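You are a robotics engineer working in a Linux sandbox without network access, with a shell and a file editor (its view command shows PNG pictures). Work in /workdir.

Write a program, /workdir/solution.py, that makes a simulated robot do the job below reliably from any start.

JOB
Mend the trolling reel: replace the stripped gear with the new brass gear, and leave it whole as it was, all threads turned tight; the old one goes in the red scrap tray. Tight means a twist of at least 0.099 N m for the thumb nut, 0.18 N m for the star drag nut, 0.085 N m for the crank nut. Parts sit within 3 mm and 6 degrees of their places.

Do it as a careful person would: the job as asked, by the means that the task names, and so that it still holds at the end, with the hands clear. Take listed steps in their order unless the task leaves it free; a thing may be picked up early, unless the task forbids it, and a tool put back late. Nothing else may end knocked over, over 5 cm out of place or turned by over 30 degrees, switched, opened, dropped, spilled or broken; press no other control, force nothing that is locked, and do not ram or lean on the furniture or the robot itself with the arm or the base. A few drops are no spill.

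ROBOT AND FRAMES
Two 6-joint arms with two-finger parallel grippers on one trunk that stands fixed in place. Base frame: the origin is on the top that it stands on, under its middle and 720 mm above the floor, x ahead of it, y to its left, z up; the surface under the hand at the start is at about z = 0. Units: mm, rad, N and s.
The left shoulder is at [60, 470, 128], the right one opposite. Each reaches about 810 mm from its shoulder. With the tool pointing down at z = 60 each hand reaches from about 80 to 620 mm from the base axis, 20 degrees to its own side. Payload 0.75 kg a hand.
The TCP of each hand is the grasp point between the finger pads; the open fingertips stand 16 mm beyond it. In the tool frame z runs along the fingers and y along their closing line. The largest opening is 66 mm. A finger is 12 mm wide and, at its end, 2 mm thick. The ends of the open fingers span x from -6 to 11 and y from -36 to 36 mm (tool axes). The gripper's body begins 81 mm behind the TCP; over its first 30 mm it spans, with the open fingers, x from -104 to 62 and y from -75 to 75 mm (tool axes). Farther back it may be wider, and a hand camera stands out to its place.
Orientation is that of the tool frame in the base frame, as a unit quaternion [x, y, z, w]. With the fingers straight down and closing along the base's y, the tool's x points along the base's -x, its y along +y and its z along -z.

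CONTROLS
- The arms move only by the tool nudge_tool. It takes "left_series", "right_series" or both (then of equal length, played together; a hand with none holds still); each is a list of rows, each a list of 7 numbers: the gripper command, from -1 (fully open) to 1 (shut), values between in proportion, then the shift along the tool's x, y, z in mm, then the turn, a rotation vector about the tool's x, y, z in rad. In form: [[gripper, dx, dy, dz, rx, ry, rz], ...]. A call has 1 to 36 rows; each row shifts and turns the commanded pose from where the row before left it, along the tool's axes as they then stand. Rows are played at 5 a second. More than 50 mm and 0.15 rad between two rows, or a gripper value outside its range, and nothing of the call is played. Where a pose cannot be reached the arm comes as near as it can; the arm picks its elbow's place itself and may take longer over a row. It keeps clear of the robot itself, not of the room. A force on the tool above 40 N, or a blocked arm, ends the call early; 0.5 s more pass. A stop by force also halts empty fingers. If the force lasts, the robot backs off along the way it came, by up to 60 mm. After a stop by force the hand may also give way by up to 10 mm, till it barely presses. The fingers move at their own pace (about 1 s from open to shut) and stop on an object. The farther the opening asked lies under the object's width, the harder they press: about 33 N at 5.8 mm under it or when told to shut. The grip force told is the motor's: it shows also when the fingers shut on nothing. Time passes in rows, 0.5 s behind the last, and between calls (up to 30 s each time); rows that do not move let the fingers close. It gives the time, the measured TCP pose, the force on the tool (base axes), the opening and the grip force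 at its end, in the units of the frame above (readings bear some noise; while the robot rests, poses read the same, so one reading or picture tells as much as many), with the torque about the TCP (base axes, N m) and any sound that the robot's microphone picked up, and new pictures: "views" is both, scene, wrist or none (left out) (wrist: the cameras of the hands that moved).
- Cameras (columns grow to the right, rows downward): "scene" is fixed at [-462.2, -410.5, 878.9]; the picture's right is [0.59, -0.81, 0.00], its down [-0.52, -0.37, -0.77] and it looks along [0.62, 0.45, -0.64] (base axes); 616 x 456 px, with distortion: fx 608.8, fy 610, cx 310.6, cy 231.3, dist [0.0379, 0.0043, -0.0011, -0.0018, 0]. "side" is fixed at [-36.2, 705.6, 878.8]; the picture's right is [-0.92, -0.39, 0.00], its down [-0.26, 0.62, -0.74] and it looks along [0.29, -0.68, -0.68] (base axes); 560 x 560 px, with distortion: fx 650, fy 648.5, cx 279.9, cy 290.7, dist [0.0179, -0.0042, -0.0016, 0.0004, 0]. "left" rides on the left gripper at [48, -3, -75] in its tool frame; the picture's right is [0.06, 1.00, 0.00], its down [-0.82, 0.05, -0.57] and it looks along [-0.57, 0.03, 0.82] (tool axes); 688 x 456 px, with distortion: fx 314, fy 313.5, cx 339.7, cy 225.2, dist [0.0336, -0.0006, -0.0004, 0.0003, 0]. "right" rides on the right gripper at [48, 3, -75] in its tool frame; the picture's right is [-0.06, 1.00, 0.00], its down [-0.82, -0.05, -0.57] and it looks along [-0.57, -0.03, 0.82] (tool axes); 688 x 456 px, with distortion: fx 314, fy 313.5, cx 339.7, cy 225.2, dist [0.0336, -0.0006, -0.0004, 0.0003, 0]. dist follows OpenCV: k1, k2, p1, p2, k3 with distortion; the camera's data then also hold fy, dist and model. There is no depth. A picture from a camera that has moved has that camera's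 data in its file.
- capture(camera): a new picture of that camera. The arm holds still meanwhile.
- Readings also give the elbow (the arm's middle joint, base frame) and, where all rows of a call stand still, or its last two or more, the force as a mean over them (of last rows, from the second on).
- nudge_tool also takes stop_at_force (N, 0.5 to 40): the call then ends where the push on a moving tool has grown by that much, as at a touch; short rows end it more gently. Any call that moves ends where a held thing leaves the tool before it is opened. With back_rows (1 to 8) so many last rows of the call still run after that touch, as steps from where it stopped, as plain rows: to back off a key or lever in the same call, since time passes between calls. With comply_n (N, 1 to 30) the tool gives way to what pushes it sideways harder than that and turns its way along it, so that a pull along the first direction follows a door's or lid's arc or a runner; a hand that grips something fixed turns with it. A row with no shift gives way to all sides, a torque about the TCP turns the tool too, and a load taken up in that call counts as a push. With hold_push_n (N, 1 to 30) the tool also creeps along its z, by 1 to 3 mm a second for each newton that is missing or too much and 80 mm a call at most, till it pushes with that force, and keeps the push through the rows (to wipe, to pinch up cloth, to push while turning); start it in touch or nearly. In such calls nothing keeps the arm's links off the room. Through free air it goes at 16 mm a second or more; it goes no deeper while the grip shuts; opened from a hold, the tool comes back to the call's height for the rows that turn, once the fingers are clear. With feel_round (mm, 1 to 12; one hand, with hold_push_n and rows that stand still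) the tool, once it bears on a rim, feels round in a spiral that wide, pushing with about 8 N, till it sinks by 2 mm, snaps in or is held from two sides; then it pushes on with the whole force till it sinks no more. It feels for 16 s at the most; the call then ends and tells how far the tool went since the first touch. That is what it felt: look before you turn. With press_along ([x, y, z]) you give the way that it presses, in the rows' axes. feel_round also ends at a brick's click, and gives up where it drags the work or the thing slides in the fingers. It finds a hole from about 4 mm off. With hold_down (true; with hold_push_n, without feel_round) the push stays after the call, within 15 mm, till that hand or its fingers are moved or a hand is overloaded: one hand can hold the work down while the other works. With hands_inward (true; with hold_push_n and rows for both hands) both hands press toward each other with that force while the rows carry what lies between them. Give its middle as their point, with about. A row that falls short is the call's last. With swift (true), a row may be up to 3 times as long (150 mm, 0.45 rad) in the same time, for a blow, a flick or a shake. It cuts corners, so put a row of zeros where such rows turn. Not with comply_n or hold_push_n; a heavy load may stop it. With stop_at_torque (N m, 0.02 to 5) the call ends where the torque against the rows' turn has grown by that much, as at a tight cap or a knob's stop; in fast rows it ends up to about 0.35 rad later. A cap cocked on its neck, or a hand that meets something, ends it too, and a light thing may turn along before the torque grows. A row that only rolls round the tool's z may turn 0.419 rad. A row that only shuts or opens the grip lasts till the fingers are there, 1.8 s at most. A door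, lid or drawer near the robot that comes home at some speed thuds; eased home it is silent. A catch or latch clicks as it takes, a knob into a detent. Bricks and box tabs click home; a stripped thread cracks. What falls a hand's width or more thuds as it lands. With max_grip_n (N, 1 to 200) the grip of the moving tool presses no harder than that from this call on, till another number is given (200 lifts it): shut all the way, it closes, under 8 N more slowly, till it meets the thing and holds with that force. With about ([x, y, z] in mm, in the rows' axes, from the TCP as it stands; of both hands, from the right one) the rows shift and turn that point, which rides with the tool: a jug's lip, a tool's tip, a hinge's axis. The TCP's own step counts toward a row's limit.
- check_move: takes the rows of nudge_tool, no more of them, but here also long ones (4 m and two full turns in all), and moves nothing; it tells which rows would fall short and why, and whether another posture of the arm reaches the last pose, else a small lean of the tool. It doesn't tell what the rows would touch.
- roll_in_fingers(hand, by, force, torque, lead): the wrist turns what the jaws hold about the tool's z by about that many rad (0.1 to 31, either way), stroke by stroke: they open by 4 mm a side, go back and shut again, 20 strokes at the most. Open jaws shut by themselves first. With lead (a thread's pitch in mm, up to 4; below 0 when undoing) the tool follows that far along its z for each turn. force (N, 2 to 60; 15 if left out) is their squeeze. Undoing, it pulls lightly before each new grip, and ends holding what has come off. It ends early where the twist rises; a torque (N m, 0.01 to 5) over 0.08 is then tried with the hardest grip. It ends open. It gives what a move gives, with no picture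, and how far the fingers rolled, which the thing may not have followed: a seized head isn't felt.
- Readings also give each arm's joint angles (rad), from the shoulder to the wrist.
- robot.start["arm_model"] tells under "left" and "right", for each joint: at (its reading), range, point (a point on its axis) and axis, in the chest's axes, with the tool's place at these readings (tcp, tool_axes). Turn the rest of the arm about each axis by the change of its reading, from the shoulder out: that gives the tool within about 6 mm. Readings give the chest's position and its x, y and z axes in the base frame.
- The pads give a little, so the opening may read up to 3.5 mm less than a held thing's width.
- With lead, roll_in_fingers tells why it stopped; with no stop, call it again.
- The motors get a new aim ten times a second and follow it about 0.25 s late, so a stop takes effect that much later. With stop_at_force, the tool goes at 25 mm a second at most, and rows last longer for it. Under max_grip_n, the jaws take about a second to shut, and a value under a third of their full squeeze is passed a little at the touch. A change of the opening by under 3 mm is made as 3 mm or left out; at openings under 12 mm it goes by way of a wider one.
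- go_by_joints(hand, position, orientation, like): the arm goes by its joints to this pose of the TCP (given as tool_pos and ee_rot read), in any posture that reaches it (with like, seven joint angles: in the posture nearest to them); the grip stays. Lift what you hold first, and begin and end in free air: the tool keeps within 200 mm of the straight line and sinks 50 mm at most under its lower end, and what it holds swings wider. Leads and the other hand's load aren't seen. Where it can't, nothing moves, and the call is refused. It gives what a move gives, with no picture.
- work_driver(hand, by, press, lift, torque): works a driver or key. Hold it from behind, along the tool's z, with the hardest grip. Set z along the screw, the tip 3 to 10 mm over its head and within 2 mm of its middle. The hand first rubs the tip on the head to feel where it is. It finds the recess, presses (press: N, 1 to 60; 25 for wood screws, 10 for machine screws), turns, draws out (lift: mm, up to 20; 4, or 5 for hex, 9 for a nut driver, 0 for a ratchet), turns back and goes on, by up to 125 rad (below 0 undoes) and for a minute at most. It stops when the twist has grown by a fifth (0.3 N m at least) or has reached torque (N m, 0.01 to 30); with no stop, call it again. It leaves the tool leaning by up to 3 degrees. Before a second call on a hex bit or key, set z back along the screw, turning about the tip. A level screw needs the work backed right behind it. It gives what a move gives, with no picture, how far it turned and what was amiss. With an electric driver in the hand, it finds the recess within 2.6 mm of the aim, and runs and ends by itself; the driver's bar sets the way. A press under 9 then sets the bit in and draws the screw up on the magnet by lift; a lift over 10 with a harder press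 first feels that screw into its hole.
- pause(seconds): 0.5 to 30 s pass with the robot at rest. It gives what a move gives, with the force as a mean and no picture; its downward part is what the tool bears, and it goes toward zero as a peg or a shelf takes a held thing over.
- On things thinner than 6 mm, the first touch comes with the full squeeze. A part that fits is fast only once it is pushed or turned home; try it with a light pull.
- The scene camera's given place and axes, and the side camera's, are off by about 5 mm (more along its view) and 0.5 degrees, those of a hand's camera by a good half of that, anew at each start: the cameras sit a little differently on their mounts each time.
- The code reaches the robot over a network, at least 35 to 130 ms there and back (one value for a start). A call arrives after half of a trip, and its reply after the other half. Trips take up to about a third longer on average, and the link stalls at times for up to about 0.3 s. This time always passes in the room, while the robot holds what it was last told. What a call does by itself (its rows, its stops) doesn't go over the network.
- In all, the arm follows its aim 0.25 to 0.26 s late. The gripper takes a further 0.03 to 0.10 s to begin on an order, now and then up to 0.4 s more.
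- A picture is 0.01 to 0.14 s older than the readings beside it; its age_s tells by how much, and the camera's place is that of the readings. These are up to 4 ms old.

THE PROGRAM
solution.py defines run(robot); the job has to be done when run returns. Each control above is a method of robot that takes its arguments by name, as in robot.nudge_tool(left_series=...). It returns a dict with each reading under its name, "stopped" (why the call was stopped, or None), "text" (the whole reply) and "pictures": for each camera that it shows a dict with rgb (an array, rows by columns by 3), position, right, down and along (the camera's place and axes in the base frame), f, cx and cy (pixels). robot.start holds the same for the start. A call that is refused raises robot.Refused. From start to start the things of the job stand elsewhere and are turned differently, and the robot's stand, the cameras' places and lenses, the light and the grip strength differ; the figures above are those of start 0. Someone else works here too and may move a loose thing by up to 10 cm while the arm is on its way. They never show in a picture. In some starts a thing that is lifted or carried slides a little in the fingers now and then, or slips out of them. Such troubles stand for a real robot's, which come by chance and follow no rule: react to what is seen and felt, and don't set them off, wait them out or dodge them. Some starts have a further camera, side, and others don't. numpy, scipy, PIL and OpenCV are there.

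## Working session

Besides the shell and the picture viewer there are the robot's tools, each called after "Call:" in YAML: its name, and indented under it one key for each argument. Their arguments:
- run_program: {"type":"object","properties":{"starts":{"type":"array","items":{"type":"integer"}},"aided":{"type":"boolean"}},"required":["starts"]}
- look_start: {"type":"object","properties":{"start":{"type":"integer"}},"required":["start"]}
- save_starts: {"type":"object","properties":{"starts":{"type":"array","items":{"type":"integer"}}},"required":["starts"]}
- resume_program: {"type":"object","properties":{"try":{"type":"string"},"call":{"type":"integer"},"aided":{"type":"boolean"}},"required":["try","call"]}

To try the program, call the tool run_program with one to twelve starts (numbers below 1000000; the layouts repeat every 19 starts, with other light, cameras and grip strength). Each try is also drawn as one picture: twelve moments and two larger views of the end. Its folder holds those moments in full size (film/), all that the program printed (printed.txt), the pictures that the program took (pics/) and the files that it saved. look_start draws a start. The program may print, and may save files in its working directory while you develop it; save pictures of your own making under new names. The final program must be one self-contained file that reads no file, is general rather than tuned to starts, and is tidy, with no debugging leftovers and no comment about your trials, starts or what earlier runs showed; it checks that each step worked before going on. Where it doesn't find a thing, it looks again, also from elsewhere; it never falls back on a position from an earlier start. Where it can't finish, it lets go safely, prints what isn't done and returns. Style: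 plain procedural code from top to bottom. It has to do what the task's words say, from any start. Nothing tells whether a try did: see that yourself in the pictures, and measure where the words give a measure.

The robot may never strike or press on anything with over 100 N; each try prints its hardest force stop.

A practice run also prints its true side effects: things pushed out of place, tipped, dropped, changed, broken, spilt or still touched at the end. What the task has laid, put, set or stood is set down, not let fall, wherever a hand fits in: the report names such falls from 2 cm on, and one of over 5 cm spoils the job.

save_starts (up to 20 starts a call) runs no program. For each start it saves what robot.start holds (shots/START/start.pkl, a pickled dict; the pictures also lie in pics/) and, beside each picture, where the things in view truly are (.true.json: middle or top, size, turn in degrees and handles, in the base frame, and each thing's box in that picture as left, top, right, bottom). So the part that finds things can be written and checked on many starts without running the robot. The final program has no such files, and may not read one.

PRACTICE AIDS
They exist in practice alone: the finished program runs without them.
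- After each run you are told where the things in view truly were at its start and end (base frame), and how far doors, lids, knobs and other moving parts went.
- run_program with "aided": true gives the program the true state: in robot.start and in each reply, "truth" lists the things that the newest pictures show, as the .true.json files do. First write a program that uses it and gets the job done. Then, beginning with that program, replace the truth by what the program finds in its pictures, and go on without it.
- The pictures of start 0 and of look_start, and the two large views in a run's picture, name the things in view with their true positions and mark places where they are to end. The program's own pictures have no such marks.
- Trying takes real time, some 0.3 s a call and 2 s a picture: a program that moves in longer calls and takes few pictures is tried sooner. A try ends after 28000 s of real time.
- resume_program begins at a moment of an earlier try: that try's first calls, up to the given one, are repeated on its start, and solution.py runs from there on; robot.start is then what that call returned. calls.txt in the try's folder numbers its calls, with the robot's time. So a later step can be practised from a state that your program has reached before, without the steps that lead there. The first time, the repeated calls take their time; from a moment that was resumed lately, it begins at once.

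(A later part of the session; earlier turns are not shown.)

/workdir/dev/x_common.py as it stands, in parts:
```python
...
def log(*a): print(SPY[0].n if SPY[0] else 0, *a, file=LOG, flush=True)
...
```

```bash
cd /workdir; cat > dev/L.sh <<'EOF'
#!/bin/bash
# L.sh RUN_startS from to [width]
awk -v a=$2 -v b=$3 '$1>=a && $1<=b' /workdir/runs/$1/log.txt | grep -v "settle\|  cal \|locate\|fit [a-z ]* 0\.[01]" | sed 's/  */ /g; s/(the readings.*//; s/; the commanded.*//' | cut -c1-${4:-160}
EOF
chmod +x dev/L.sh; echo == 2; dev/L.sh 029_start2 846 860; echo == 14; dev/L.sh 029_start14 846 862; echo == 1; dev/L.sh 029_start1 133 168; echo == 13; grep "force on the tool" runs/029_start13/log.txt | cut -c1-100
```

```text
== 2
847 fit crank 0.71 163 [270.4 -86.6 0.8] yaw -0.2 lean 0.2 by [-0.5 -0.7 -0.1] T [262.0, -91.0] z0.0 yaw -90.0 tilt 0
850 grip t 1778.5 tip [270.6 -83.5 4.8] yaw 89.3 lean 0.2 w 18.4 33.2 F [-0.6, -1.9, -0.1] Tz -0.01 q6 -0.49
851 < pick_up 13 None
851 > put_on crank right
852 # nudge_tool heard: thud | stopped in row 10 (right hand): the held thing left the tool
852 !!! Trouble: the crank has slipped out of the fingers.
852 > free_hand
855 < free_hand 3
855 > search crank
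859 fit crank 0.73 84 [222.7 -93.2 -0. ] yaw 18.3 lean 0.1 by [-0.6 -0. -0. ] T [215.0, -97.0] z0.0 yaw -72.0 tilt 0
859 < search 4 bench [222.7 -93.2 -0. ] yaw 18.3 lean 0.0
859 > pick_up crank right
859 !!! Trouble: the right hand has no room for the crank.
859 > free_hand
== 14
852 grip t 1772.0 tip [ 136.8 -252.3 2.3] yaw 60.2 lean 0.3 w 18.6 33.0 F [-2.3, -2.7, -0.1] Tz 0.11 q6 0.29
853 < pick_up 18 None
853 > put_on crank right
854 # nudge_tool stopped in row 5 (right hand): the held thing left the tool
854 !!! Trouble: the crank has slipped out of the fingers.
854 > free_hand
857 < free_hand 3
857 > search crank
== 1
133 grip t 241.6 tip [ 105.7 -111.8 138.9] yaw 90.2 lean 0.5 w 18.7 33.3 F [1.2, 2.9, -0.3] Tz -0.02 q6 -0.13
134 push to 158.9 t 244.3 tip [ 105.3 -113.4 156.7] yaw 90.4 lean 0.4 w 18.7 33.0 F [-1.8, -4.8, -5.1] Tz -0.02 q6 -0.13
135 push to 165.1 t 246.3 tip [ 105.2 -112.9 163.8] yaw 90.3 lean 0.4 w 18.7 33.0 F [-0.1, 6.2, 0.5] Tz 0.03 q6 -0.13
135 < take_off 17 None
135 > set_down crank right
139 fit crank 0.71 221 [ 224.6 -404.6 44.1] yaw -60.4 lean 0.5 by [-0.5 -0.3 -0.2] T [225.0, -401.0] z45.0 yaw -151.0 tilt 0
139 held True [ 2.8 -0. 1.4] [-0.5 0.5 0.2] moved [ 0.1 -0.6 -0.3 -0.2 0. -0.1] w 18.7
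141 push to -1.1 t 259.9 tip [ 227.3 -403.2 0. ] yaw 30.4 lean 0.9 w 18.7 32.9 F [-4.2, -3.4, 11.0] Tz -0.02 q6 -0.13
142 # nudge_tool stopped in row 4 (right hand): the force on the tool passed its limit at 40 N 
142 !!! Trouble: the right arm was stopped: stopped in row 4 (right hand): the force on the tool passed its limit at 40 N 
142 > free_hand
144 spot [ 225. -405. 0.] yaw -60.0 lean 0.0
144 > set_down crank right
146 fit crank 0.71 225 [ 225.4 -406.2 43.7] yaw -60.1 lean 1.0 by [-0.7 -0.5 0.4] T [226.0, -403.0] z44.0 yaw -150.0 tilt 1
146 held True [ 3.1 -0. 0.7] [-0.8 1.5 0.1] moved [ 0. -0.9 0.4 -1.2 0.3 0.1] w 18.7
149 push to -1.7 t 272.3 tip [ 226.7 -401.6 -0.4] yaw 30.3 lean 1.7 w 18.7 32.2 F [-7.8, -2.1, 18.8] Tz 0.12 q6 -0.12
150 # nudge_tool stopped in row 3 (right hand): the force on the tool passed its limit at 48 N 
150 !!! Trouble: the right arm was stopped: stopped in row 3 (right hand): the force on the tool passed its limit at 48 N 
150 > free_hand
152 spot [ 225. -405. 0.] yaw -60.0 lean 0.0
152 > set_down crank right
154 fit crank 0.71 226 [ 224.4 -405.7 46.9] yaw -60.1 lean 0.6 by [-0.7 -0.5 0.3] T [225.0, -402.0] z48.0 yaw -150.0 tilt 0
154 held True [ 3.1 -0. 0.8] [-0.7 2. 0.2] moved [ 0. -0.9 0.4 -1.7 0.2 0. ] w 18.7
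156 push to -1.6 t 282.1 tip [ 227.1 -403.3 -0.3] yaw 30.7 lean 1.9 w 18.7 33.5 F [-4.6, -2.2, 29.5] Tz 0.21 q6 -0.14
157 # nudge_tool stopped in row 3 (right hand): the force on the tool passed its limit at 48 N 
157 !!! Trouble: the right arm was stopped: stopped in row 3 (right hand): the force on the tool passed its limit at 48 N 
157 > free_hand
159 spot [ 225. -405. 0.] yaw -60.0 lean 0.0
159 > set_down crank right
161 fit crank 0.69 221 [ 225.8 -404.7 44.5] yaw -60.1 lean 0.1 by [-0.8 -0.5 0.4] T [226.0, -401.0] z45.0 yaw -150.0 tilt 0
161 held True [ 3.1 -0. 0.7] [-0.7 2.1 0.2] moved [ 0. -0.9 0.4 -1.8 0.2 -0. ] w 18.7
165 push to -1.7 t 295.1 tip [ 225.7 -402.7 -0.1] yaw 30.3 lean 2.1 w 18.7 32.7 F [-7.7, -4.0, 13.9] Tz 0.06 q6 -0.13
== 13
743    # nudge_tool stopped in row 17 (right hand): the force on the tool passed its limit at 40 N (
```

```bash
cd /workdir && ls dev && wc -l dev/p[0-9]*.py && cat dev/mk.sh && cat dev/L.sh
```

```text
L.sh
ba.py
base0.py
dv.py
e1.py
e10.py
e11.py
e12.py
e13.py
e14.py
e15.py
e16.py
e17.py
e2.py
e3.py
e4.py
e5.py
e6.py
e7.py
e8.py
e9.py
ed.py
held.py
m0.py
m1.py
m2.py
m3.py
m4.py
mk.sh
mont.py
moves.py
old
p10_geometry.py
p20_solids.py
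p25_colours.py
p27_shapes.py
p30_vision.py
p32_search.py
p34_fingers.py
p40_arm.py
p42_motion.py
p44_look.py
p50_parts.py
p52_watch.py
p54_plan.py
p60_bench.py
p62_reel.py
p70_survey.py
p80_job.py
plot.py
rc.py
rcv.sh
rs.py
stats.py
t3.py
t_col.py
t_gear.py
t_loc.py
t_loc2.py
t_park.py
t_sight.py
undef.py
vo.py
vv.py
x_common.py
x_model.py
   54 dev/p10_geometry.py
   23 dev/p20_solids.py
   13 dev/p25_colours.py
   33 dev/p27_shapes.py
  235 dev/p30_vision.py
   58 dev/p32_search.py
   44 dev/p34_fingers.py
   46 dev/p40_arm.py
  261 dev/p42_motion.py
   41 dev/p44_look.py
   26 dev/p50_parts.py
  103 dev/p52_watch.py
   77 dev/p54_plan.py
   80 dev/p60_bench.py
  190 dev/p62_reel.py
  135 dev/p70_survey.py
  108 dev/p80_job.py
 1527 total
#!/bin/bash
cd /workdir; cat dev/p[0-9]*.py dev/x_common.py "$@" > solution.py; python3 -m py_compile solution.py
#!/bin/bash
# L.sh RUN_startS from to [width]
awk -v a=$2 -v b=$3 '$1>=a && $1<=b' /workdir/runs/$1/log.txt | grep -v "settle\|  cal \|locate\|fit [a-z ]* 0\.[01]" | sed 's/  */ /g; s/(the readings.*//; s/; the commanded.*//' | cut -c1-${4:-160}
```

```bash
cd /workdir && cat dev/p10*.py dev/p40*.py dev/p42*.py
```

```text
import cv2
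import numpy as np
from scipy.spatial.transform import Rotation

# ---------------------------------------------------------------------------------------------
# Poses: 4 x 4 matrices in mm. Angles are in degrees unless a name or a comment says rad.
# ---------------------------------------------------------------------------------------------


def frame(position=(0, 0, 0), yaw=0.0, axes=None):
    pose = np.eye(4)
    pose[:3, :3] = Rotation.from_euler("z", yaw, degrees=True).as_matrix() if axes is None else axes
    pose[:3, 3] = position
    return pose


def inverse(pose):
    return frame(-pose[:3, :3].T @ pose[:3, 3], axes=pose[:3, :3].T)


def carry(pose, points):
    return np.asarray(points, float) @ pose[:3, :3].T + pose[:3, 3]


def twist(six):
    """The pose for a shift (mm) and a rotation vector (rad)."""
    return frame(six[:3], axes=Rotation.from_rotvec(six[3:]).as_matrix())


def untwist(pose):
    return np.r_[pose[:3, 3], Rotation.from_matrix(pose[:3, :3]).as_rotvec()]


def yaw_of(pose):
    return float(np.degrees(np.arctan2(pose[1, 0], pose[0, 0])))


def lean_of(pose):
    return float(np.degrees(np.arccos(min(1.0, abs(pose[2, 2])))))


def wrap(angle, period=360.0):
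    return (angle + period / 2) % period - period / 2


def spread(shift, turn):
    """Standard deviations of a pose: mm and degrees, one number or three of each."""
    return np.r_[np.ones(3) * shift, np.radians(np.ones(3) * turn)]


def length(vector):
    return float(np.linalg.norm(vector))


# ---------------------------------------------------------------------------------------------
# The arm's kinematics, in its six moving joints (rad).
# ---------------------------------------------------------------------------------------------


def make_chain(start, hand):
    model = start["arm_model"][hand]
    moving = [k for k, axis in enumerate(model["axis"]) if length(axis) > 0.5]
    chest = frame(start["chest position"], axes=np.array(start["chest axes"]).T)
    tool = twist(untwist(chest @ frame(model["tcp"], axes=np.array(model["tool_axes"]).T)))
    points, axes = carry(chest, model["point"])[moving], np.array(model["axis"])[moving] @ chest[:3, :3].T
    points[5], axes[5] = tool[:3, 3], tool[:3, 2] * np.sign(axes[5] @ tool[:3, 2])
    return {"moving": moving, "at": np.array(model["at"])[moving], "range": np.array(model["range"])[moving],
            "points": points, "axes": axes / np.linalg.norm(axes, axis=1, keepdims=True), "tool": tool}


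def forward(chain, joints):
    """The tool's pose, and its Jacobian (shift of the TCP and turn, base axes)."""
    turns = Rotation.from_rotvec(chain["axes"] * (joints - chain["at"])[:, None]).as_matrix()
    pose, points, axes = np.eye(4), [], []
    for turn, point, axis in zip(turns, chain["points"], chain["axes"]):
        points.append(carry(pose, point))
        axes.append(pose[:3, :3] @ axis)
        pose = pose @ frame(point - turn @ point, axes=turn)
    pose = pose @ chain["tool"]
    return pose, np.vstack([np.cross(axes, pose[:3, 3] - points).T, np.transpose(axes)])


def gap_between(pose, goal):
    """Shift and turn (base axes) that take a pose to another."""
    return np.r_[goal[:3, 3] - pose[:3, 3], Rotation.from_matrix(goal[:3, :3] @ pose[:3, :3].T).as_rotvec()]


def joints_for(chain, goal, near):
    """The joint angles next to given ones that put the tool at a pose, or as close as they can."""
    joints, scale = np.array(near, float), np.array([1, 1, 1, 200, 200, 200])
    for _ in range(40):
        pose, jacobian = forward(chain, joints)
        error, jacobian = gap_between(pose, goal) * scale, jacobian * scale[:, None]
        if length(error) < 0.005:
            break
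        step = np.linalg.solve(jacobian.T @ jacobian + np.eye(6) * 4, jacobian.T @ error)
        joints += step / max(1.0, length(step) / 0.4)
    return joints


# ---------------------------------------------------------------------------------------------
# Moving. An arm's record holds its read joints, the command that it follows, and its estimated
# errors: of the joints (a lasting part, and one that changes with the posture), of the base's
# place and of the camera's mount. Goals are true poses. A joint sticks while its command leads
# it by less than its friction band; so it is commanded past its goal by that much, and
# afterwards back to the middle of the band.
# ---------------------------------------------------------------------------------------------

DOWN = np.diag([-1.0, 1.0, -1.0, 1.0])
FULL_OPENING = 66.0
FINGERTIPS = frame((0, 0, 16))
ROLL_LIMIT = 2.92
TRAVEL_HEIGHT = 212.0
SAG = np.array([0, -0.012, 0, 0, 0, 0])
SLACK = np.array([3.0, 18.0, 6.0, 2.5, 3.0, 3.5]) / 1000
POSTURE_ERROR = np.radians([0.2, 0.25, 0.25, 0.25, 0.3, 0.4])
ERRORS = np.r_[np.radians([2.0, 1.5, 1.5, 3.0, 3.0, 4.0]), POSTURE_ERROR, 8, 8, 0.5, spread(0.3, 0.35)]
SHOULDER, WRIST, ROLL = np.eye(6)[1], np.eye(6)[3] + np.eye(6)[4], np.eye(6)[5]


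def tips_at(position, yaw):
    """The tool's pose when it points down with its fingertips at a position."""
    return frame(position, yaw) @ DOWN @ inverse(FINGERTIPS)


def make_arm(robot, hand):
    arm = {"robot": robot, "hand": hand, "chain": make_chain(robot.start, hand), "grip": -1.0, "mount": None,
           "bench": None, "load": None, "errors": np.zeros(21), "doubt": np.diag(ERRORS ** 2),
           "band": np.array([SAG - SLACK, SAG + SLACK])}
    take_readings(arm, robot.start)
    arm["command"] = at_ease(arm)
    return arm


def take_readings(arm, reply):
    """The joint angles are those that agree best with all the rounded readings."""
    hand, chain = arm["hand"], arm["chain"]
    angles = np.array(reply[hand + "_joint angles"])[chain["moving"]]
    read = frame(reply[hand + "_tool_pos"], axes=Rotation.from_quat(reply[hand + "_ee_rot"]).as_matrix())
    pose, jacobian = forward(chain, angles)
    weights = np.repeat([0.02, 1.0], 3)
    slopes = jacobian * weights[:, None]
    joints = angles + np.linalg.solve(slopes.T @ slopes + np.eye(6), slopes.T @ (gap_between(pose, read) * weights))
    moved = length((joints - arm.get("joints", joints)) * (1, 1, 1, 1, 1, 0.15))
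    keep = np.repeat([1.0, np.exp(-moved / 0.6), 1.0], [6, 6, 9])
    arm["errors"] *= keep
    arm["doubt"] = arm["doubt"] * np.outer(keep, keep) + np.diag((1 - keep ** 2) * ERRORS ** 2)
    arm.update(joints=joints, reply=reply, width=reply[hand + "_width"], squeeze=reply[hand + "_finger_force"])


def joint_errors(arm):
    return arm["errors"][:6] + arm["errors"][6:12]


def tool_pose(arm):
    """The tool's true pose."""
    return frame(arm["errors"][12:15]) @ forward(arm["chain"], arm["joints"] + joint_errors(arm))[0]


def tips_of(arm):
    return (tool_pose(arm) @ FINGERTIPS)[:3, 3]


def joints_at(arm, goal, near=None):
    """What the joints read when the tool truly is at a pose."""
    errors, goal = joint_errors(arm), frame(-arm["errors"][12:15]) @ goal
    return joints_for(arm["chain"], goal, (arm["joints"] if near is None else near) + errors) - errors


def at_ease(arm, joints=None):
    """The command under which the joints rest where they are."""
    return (arm["joints"] if joints is None else joints) + arm["band"].mean(0)


def row_between(arm, before, after):
    step = inverse(forward(arm["chain"], before)[0]) @ forward(arm["chain"], after)[0]
    return [arm["grip"], *np.round(untwist(step), 6).tolist()]


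def play(arm, commands, **options):
    """Command the joints through the given angles, a row each or more if need be. False if the arm was stopped."""
    steps = [arm["command"]]
    for command in commands:
        command = np.clip(command, *(arm["chain"]["range"] * 0.99).T)
        row = row_between(arm, steps[-1], command)
        count = 1 + int(max(length(row[1:4]) / 45, length(row[4:]) / (0.14 if any(row[1:6]) else 0.41)))
        steps += list(np.linspace(steps[-1], command, count + 1)[1:])
    for first in range(0, len(steps) - 1, 36):
        part = steps[first:first + 37]
        rows = [row_between(arm, before, after) for before, after in zip(part, part[1:])]
        reply = arm["robot"].nudge_tool(**{arm["hand"] + "_series": rows}, **options)
        take_readings(arm, reply)
        arm["command"] = at_ease(arm) if reply["stopped"] else part[-1]
        if arm["load"] and arm["width"] < arm["load"]["width"] / 2:
            name, arm["load"] = arm["load"]["name"], None
            raise RuntimeError(f"the {name} has slipped out of the fingers")
        if reply["stopped"]:
            return False
    return True


def roll_for(arm, goal):
    """What the last joint reads (rad) when the tool points down in a pose."""
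    out = goal[:2, 3] - arm["chain"]["points"][0, :2]
    turn = np.radians(yaw_of(goal @ DOWN)) - np.arctan2(out[1], out[0])
    return wrap(turn * np.sign(arm["chain"]["axes"][5, 2]) - joint_errors(arm)[5], 2 * np.pi)


def ceiling(arm, place):
    """The greatest height over a place that the TCP reaches with the tool pointing down."""
    shoulder, elbow, _, wrist, tcp = arm["chain"]["points"][1:]
    reach = length(elbow - shoulder) + length(wrist - elbow) - 10
    return shoulder[2] - length(tcp - wrist) + np.sqrt(max(0.0, reach ** 2 - length(place[:2] - shoulder[:2]) ** 2))


def straight_path(arm, goal, pace=25.0, lowest=-np.inf):
    """Joint readings along the straight way to a pose, pace mm apart, at a lowest height where the arm reaches
    that. The wrist rolls within its range."""
    start, near, path = tool_pose(arm), arm["joints"], []
    roll = roll_for(arm, goal)
    roll += wrap(joints_at(arm, goal, np.r_[near[:5], roll])[5] - roll, 2 * np.pi)
    level = goal @ twist([0, 0, 0, 0, 0, -np.radians(yaw_of(inverse(start) @ goal))])
    gap = gap_between(start, level)
    count = int(np.ceil(max(1e-6, length(gap[:3]) / pace, length(gap[3:]) / 0.1, abs(roll - near[5]) / 0.11)))
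    for share in np.arange(1, count + 1) / count:
        step = twist(gap * share)
        place = start[:3, 3] + step[:3, 3]
        place[2] = min(max(place[2], lowest), ceiling(arm, place))
        near = joints_at(arm, frame(place, axes=step[:3, :3] @ start[:3, :3]), near)
        path.append(np.r_[near[:5], arm["joints"][5] + (roll - arm["joints"][5]) * share])
    return path


def follow(arm, path, free=True, **options):
    """Take the joints along a path. In free air, what they still lag at its end corrects their friction bands."""
    path = np.array([arm["joints"], *path])
    ways = np.sign(np.diff(path, axis=0)) * (np.ptp(path, axis=0) > 0.0007)
    commands = list(at_ease(arm, path[1:]) + ways * np.ptp(arm["band"], axis=0) / 2)
    if not play(arm, commands + commands[-1:] * 3 + [at_ease(arm, path[-1])], **options):
        return False
    if free:
        short = np.clip(path[-1] - arm["joints"], -0.02, 0.02) * np.abs(ways[-1])
        other_side = 0.8 if length(path[-1, :5] - path[0, :5]) > 0.15 else 0.35
        arm["band"] += short * np.where(np.array([[-1], [1]]) == ways[-1], 0.8, other_side)
        arm["band"] = arm["band"].mean(0) + np.outer([-0.5, 0.5], np.ptp(arm["band"], axis=0).clip(SLACK, SLACK * 3.5))
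    return True


def move(arm, goal, pace=25.0, free=True, lowest=-np.inf):
    if not follow(arm, straight_path(arm, goal, pace, lowest), free):
        raise RuntimeError(f"the {arm['hand']} arm was stopped: {arm['reply']['stopped']}")


def raised(pose, height):
    return frame((0, 0, height)) @ pose


def at_travel_height(pose):
    return raised(pose, max(0.0, TRAVEL_HEIGHT - pose[2, 3]))


def travel(arm, goal):
    """Go up, across above the reel, and down to a pose."""
    here = tool_pose(arm)
    if length(goal[:2, 3] - here[:2, 3]) > 20:
        if here[2, 3] < TRAVEL_HEIGHT - 10:
            move(arm, at_travel_height(here))
        move(arm, at_travel_height(goal), lowest=TRAVEL_HEIGHT - 10)
        if goal[2, 3] > TRAVEL_HEIGHT - 1:
            return
    move(arm, goal)


def in_reach(arm, goal):
    """Whether the robot says that the arm can come down to a pose without meeting itself."""
    high = raised(goal, min(TRAVEL_HEIGHT, ceiling(arm, goal[:3, 3])) - goal[2, 3])
    above = straight_path(arm, high, 500)[-1]
    steps = [*np.linspace(arm["command"], above, 4), joints_at(arm, goal, above)]
    rows = [row_between(arm, before, after) for before, after in zip(steps, steps[1:])]
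    return "short" not in arm["robot"].check_move(**{arm["hand"] + "_series": rows})["text"]


def miss(arm, goal):
    """How far the fingertips are from where a pose would have them: sideways and in height (mm), and in angle."""
    gap = (goal @ FINGERTIPS)[:3, 3] - tips_of(arm)
    return length(gap[:2]), abs(gap[2]), float(np.degrees(length(gap_between(tool_pose(arm), goal)[3:])))


def shake(arm, command, size=1.0):
    """End on a command by a dying swing of the wrist, which shakes its joints loose."""
    play(arm, [command + WRIST * swing * size / 1000 for swing in (-13, 11, -9, 8, -6, 4, -2, 0)])


def trim(arm, goal):
    """Shift the fingertips sideways with the wrist alone."""
    pose, jacobian = forward(arm["chain"], arm["joints"] + joint_errors(arm))
    slopes = jacobian[:2, 3:5] + np.cross(jacobian[3:, 3:5].T, pose[:3, :3] @ FINGERTIPS[:3, 3]).T[:2]
    step = np.linalg.lstsq(slopes, (goal @ FINGERTIPS)[:2, 3] - tips_of(arm)[:2], rcond=None)[0]
    shake(arm, np.r_[at_ease(arm)[:3], arm["command"][3:5] + step * 0.75, arm["command"][5]])


def settle(arm, goal, within=0.45, height=1.0):
    """Go to a pose in free air, and trim until the readings say that the tool is there."""
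    for count in range(10):
        off = np.array(miss(arm, goal)) / (1 + 0.1 * count)
        if off[0] > 2.5 or off[1] > height or off[2] > 1.2:
            move(arm, goal, 20.0)
        elif off[0] > within:
            trim(arm, goal)
        else:
            return


def swing_for(arm, joints, height):
    """The turn of the shoulder alone that lifts the tool by a height."""
    return SHOULDER * height / forward(arm["chain"], joints)[1][2, 1]


def swung_up(arm, goal, height):
    """The pose from which the shoulder alone brings the tool down to a goal."""
    joints = straight_path(arm, goal, 500)[-1] + joint_errors(arm)
    return frame(arm["errors"][12:15]) @ forward(arm["chain"], joints + swing_for(arm, joints, height))[0]


def swing(arm, height, rows=4):
    """Lift the tool, or lower it, by the shoulder alone, while the other joints stick. Returns how far it went."""
    before, turn = tips_of(arm)[2], swing_for(arm, arm["joints"], height)
    command = at_ease(arm) + np.sign(turn) * np.ptp(arm["band"], axis=0) / 2
    play(arm, [command + turn * min(1, (k + 1) / rows) for k in range(rows + 2)])
    return tips_of(arm)[2] - before


def ease(arm):
    play(arm, [at_ease(arm)] * 2)


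def set_grip(arm, opening, force=40):
    arm["grip"] = float(np.clip(1 - 2 * opening / FULL_OPENING, -1, 1))
    play(arm, [at_ease(arm)] * (4 if opening else 7), max_grip_n=force)


def roll(arm, angle, pace=0.4, **options):
    """Turn the last joint by an angle (rad; the right hand's is clockwise from above) and leave the others be."""
    count = int(np.ceil(abs(angle) / pace + 1e-9))
    return play(arm, [arm["command"] + ROLL * angle * min(k + 1, count) / count for k in range(count + 1)], **options)


def twist_read(arm):
    """The torque (N m) against a clockwise turn of a hand that points down."""
    return arm["reply"][arm["hand"] + "_ft_torque"][2]


def wrist_friction(arm):
    """What the torque reads while the empty hand turns in small steps."""
    twists = []
    for _ in range(16):
        roll(arm, 0.025)
        twists.append(twist_read(arm))
    return float(np.mean(twists[1:]))
```

```bash
cd /workdir && cat dev/p50*.py dev/p54*.py dev/p60*.py
```

```text
def make_part(name, shape, seat, clear, grip, width, opening, period, **more):
    """seat: its place and yaw on the reel. clear: the height of the tip of its pin. grip: the fingertips' height on
    it, the tool's yaw, and how far its axis lies toward the camera. period: the turn by which it looks the same."""
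    grip = tips_at((0, 0, grip[0]), grip[1]) @ frame((-grip[2], 0, 0))
    return {"name": name, "shape": shape, "seat": frame(seat[:3], seat[3]), "clear": clear, "width": width,
            "opening": opening, "grip": grip, "usual_grip": grip, "period": period, "round": period < 10,
            "seat_period": period, "gate": clear, "pitch": 0, "place": "reel", "pose": None, **more}


def make_parts():
    """The parts in the order of taking them off, and the tray. gate: the height at which the pin begins to guide a
    part closely. A nut has a pitch, the height at which its thread takes, and the twist (N m) to tighten it to."""
    return [make_part("crank nut", CRANK_NUT, (0, 0, 145, 0), 154, (5, 0, 0), 16.6, 28, 5,
                      pitch=1.0, thread=151.3, twist=0.15),
            make_part("crank", CRANK, (0, 0, 137, 0), 154, (1, 90, 3), 18.7, 34, 180, gate=144),
            make_part("star drag nut", STAR, (0, 0, 116, 90), 154, (8.5, 0, -1.5), 50.7, 64, 72,
                      pitch=1.0, thread=123.3, twist=0.25, gate=144),
            *[make_part("thumb nut", THUMB_NUT, (28, 31 * y, 104, 0), 113, (6.5, 0, 0), 14.6, 25, 5,
                        pitch=0.8, thread=109.0, twist=0.16) for y in SIDES],
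            make_part("side cover", COVER, (0, 0, 84, 0), 154, (22.5, 90, 3), 29.1, 44, 360, gate=114),
            make_part("old gear", gear_shape("brown"), (0, 0, 84, 0), 154, (4, 0, 2), 29.4, 44, 5, seat_period=180),
            make_part("new gear", gear_shape("gold"), (0, 0, 84, 0), 154, (4, 0, 2), 29.4, 44, 5,
                      seat_period=180, gate=144, place="lost"),
            make_part("scrap tray", TRAY, (0, 0, 0, 0), 0, (0, 0, 0), 0, 0, 180, place="lost")]


# ---------------------------------------------------------------------------------------------
# Finding room for the hand and for the parts.
# ---------------------------------------------------------------------------------------------


def obstacles(job, without=None):
    """Points on all that is in a hand's way, spots that are kept for parts included."""
    kept = [piece for part in job["parts"] if "spot" in part and part is not without
            for piece in placed(part["shape"], part["spot"])]
    return rim_points(scenery(job, without) + kept)


def clearance(tool, opening, points):
    """How far sideways the hand stays from those points that are high enough to meet it."""
    x, y, z = carry(inverse(tool), points).T
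    boxes = ((-17, 14, opening / 2 + 11, 24), (-35, 22, opening / 2 + 25, -1), (0, 72, 24, -57), (-104, 62, 75, -73))
    return min(np.maximum(np.maximum(back - x, x - front), abs(y) - side)[z < bottom].min(initial=100.0)
               for back, front, side, bottom in boxes)


def turned(pose, period):
    """The poses in which a part looks the same, the least turned first."""
    return [pose @ frame(yaw=yaw) for yaw in sorted(wrap(np.arange(0, 360, period)), key=abs)]


def facing(arm, poses, grip, wanted):
    """That one of a part's poses for which the wrist's roll is nearest to a wanted one, and within its range."""
    rolls = np.array([roll_for(arm, pose @ grip) for pose in poses])
    return poses[np.argmin(abs(rolls - wanted) + 10 * (abs(rolls) > ROLL_LIMIT + 0.03))]


def reaches(arm, place):
    """Whether a hand that points down can work at a place, with room to rise from it."""
    return ceiling(arm, place) > (120 if place[2] < 50 else TRAVEL_HEIGHT - 10)


def roomiest(arm, part, poses, points):
    """Those of a part's poses on the bench that the hand can take, each with its merit, the best first."""
    tools = [pose @ part["grip"] for pose in poses]
    merits = [min(22.0, clearance(tool, part["opening"], points)) - 2 * abs(roll_for(arm, tool)) for tool in tools]
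    return sorted([(merit, pose) for merit, pose, tool in zip(merits, poses, tools)
                   if abs(roll_for(arm, tool)) < ROLL_LIMIT], key=lambda option: -option[0])


def bare_bench(views, pose, radius):
    """Whether the bench is seen bare, in one view or another, all round a place."""
    grid = pixel_grid((-radius, -radius), (radius + 1,) * 2, radius / 4)
    spots = carry(pose, np.dstack([grid, np.zeros(grid.shape[:2])]))
    looks = [look_up(view, pixels_of(view, carry(inverse(view["pose"]), spots))) for view in views]
    return np.max([likeness(view, rgb, "bench") * seen > 0.4 for view, (rgb, seen) in zip(views, looks)], 0).mean() > 0.94


def free_spot(arm, job, part, shared=False):
    """A pose on the bench for a part, near the reel, with room for the hand. The patch that both arms reach is
    kept for parts that they are to share."""
    points, rim, options = obstacles(job, part), rim_points(part["shape"]), []
    low, high = rim[:, :2].min(0), rim[:, :2].max(0)
    for spot in pixel_grid((0, -480), (391, 481), 15).reshape(-1, 2):
        from_reel = length(spot - job["reel"][:2, 3])
        both = all(reaches(other, (*spot, 0)) for other in job["arms"].values())
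        if (from_reel > 380 or shared > both or not reaches(arm, (*spot, 0))
                or length(spot - arm["chain"]["points"][0, :2]) < 175):
            continue
        near = points[np.hypot(*(points[:, :2] - spot).T) < 170]
        for merit, pose in roomiest(arm, part, turned(frame((*spot, 0)), 30), near)[:3]:
            local = carry(inverse(pose), near)[:, :2]
            room = np.maximum(low - local, local - high).max(1).min(initial=100.0)
            if room > 12 and merit > 0:
                cramped = max(0.0, 30 + high[0] - spot[0]) + max(0.0, 170 - length(spot))
                options.append((merit + 0.7 * min(room, 35) - 0.04 * from_reel - 0.3 * cramped - 25 * both, pose))
    for _, pose in sorted(options, key=lambda option: -option[0]):
        if (bare_bench(job["views"], pose @ frame((*(low + high) / 2, 0)), (high - low).min() / 2 + 12)
                and in_reach(arm, pose @ part["grip"])):
            return pose
    raise RuntimeError(f"there is no room on the bench for the {part['name']}")


# ---------------------------------------------------------------------------------------------
# Taking parts from the bench and setting them down.
# ---------------------------------------------------------------------------------------------


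def over(part, tool, gap):
    """A gripping pose, raised till the fingertips are a gap above the part."""
    return raised(tool, rim_points(part["shape"])[:, 2].max() - (part["grip"] @ FINGERTIPS)[2, 3] + gap)


def close_on(arm, part, force):
    set_grip(arm, 0, force)
    if abs(arm["width"] - part["width"]) > 2.5:
        raise RuntimeError(f"the fingers did not close on the {part['name']}")


def take_hold(arm, part):
    """Note that the fingers have a part; it is midway between them."""
    part["gripped"] = inverse(tool_pose(arm)) @ part["pose"]
    part["gripped"][1, 3] = 0
    part["place"], part["held"], arm["load"] = arm["hand"], part["gripped"], part


def let_go(arm, part, place):
    ease(arm)
    part["pose"] = frame(pose_held(arm)[:3, 3], yaw_of(pose_held(arm)))
    part["place"], arm["load"] = place, None
    set_grip(arm, part["opening"])


def best_grip(arm, job, part, pose):
    """Of the poses in which a part looks like a given one, that for which the hand has the most room. The cover
    has one such pose only, but its round boss may be gripped from another side."""
    for turn in (0, 180, 45, -45, 135, -135, 90, -90) if part["period"] == 360 else (0,):
        part["grip"] = frame(yaw=turn) @ part["usual_grip"]
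        options = roomiest(arm, part, turned(pose, max(10, part["period"])), obstacles(job, part))
        options.sort(key=lambda option: 0.04 * abs(wrap(yaw_of(option[1]) - yaw_of(pose))) - option[0])
        for merit, option in options:
            if merit > -12 and in_reach(arm, option @ part["grip"]):
                return option
    raise RuntimeError(f"the {arm['hand']} hand has no room for the {part['name']}")


def confirm(arm, job, part, reach, within=18):
    """Measure anew a part that stands under the hand."""
    if not sight(look(arm, job), job, part, part["pose"][:3, 3], reach, within, 0.22):
        part["place"] = "lost"
        raise RuntimeError(f"the {part['name']} does not stand where it should")


def pick_up(arm, job, part):
    part["pose"] = best_grip(arm, job, part, part["pose"])
    set_grip(arm, min(FULL_OPENING, part["opening"] + 16))
    travel(arm, over(part, part["pose"] @ part["grip"], 45))
    confirm(arm, job, part, 15)
    settle(arm, over(part, part["pose"] @ part["grip"], 8), 1.0, 2.0)
    confirm(arm, job, part, 8)
    set_grip(arm, part["opening"])
    settle(arm, raised(part["pose"] @ part["grip"], max(0.0, 3 - (part["grip"] @ FINGERTIPS)[2, 3])), 0.6)
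    close_on(arm, part, 40)
    take_hold(arm, part)
    move(arm, raised(tool_pose(arm), 25), 8)


def set_down(arm, job, part, pose, place):
    """Stand the held part at a pose, feeling for what it stands on."""
    travel(arm, raised(pose @ inverse(part["held"]), 45))
    inspect_held(arm, job, part)
    goal = pose @ inverse(part["held"])
    settle(arm, raised(goal, 8), 1.5)
    for depth in (2.5, 5.5, 8.5):
        move(arm, raised(goal, -depth), 2.5, free=False)
        if tips_of(arm)[2] > (goal @ FINGERTIPS)[2, 3] - depth + 1.5:
            break
    let_go(arm, part, place)
    part["pose"][2, 3] = np.clip(part["pose"][2, 3], pose[2, 3] - 1, pose[2, 3] + 1)
    move(arm, over(part, tool_pose(arm), 20), 6)
    confirm(arm, job, part, 15)
```

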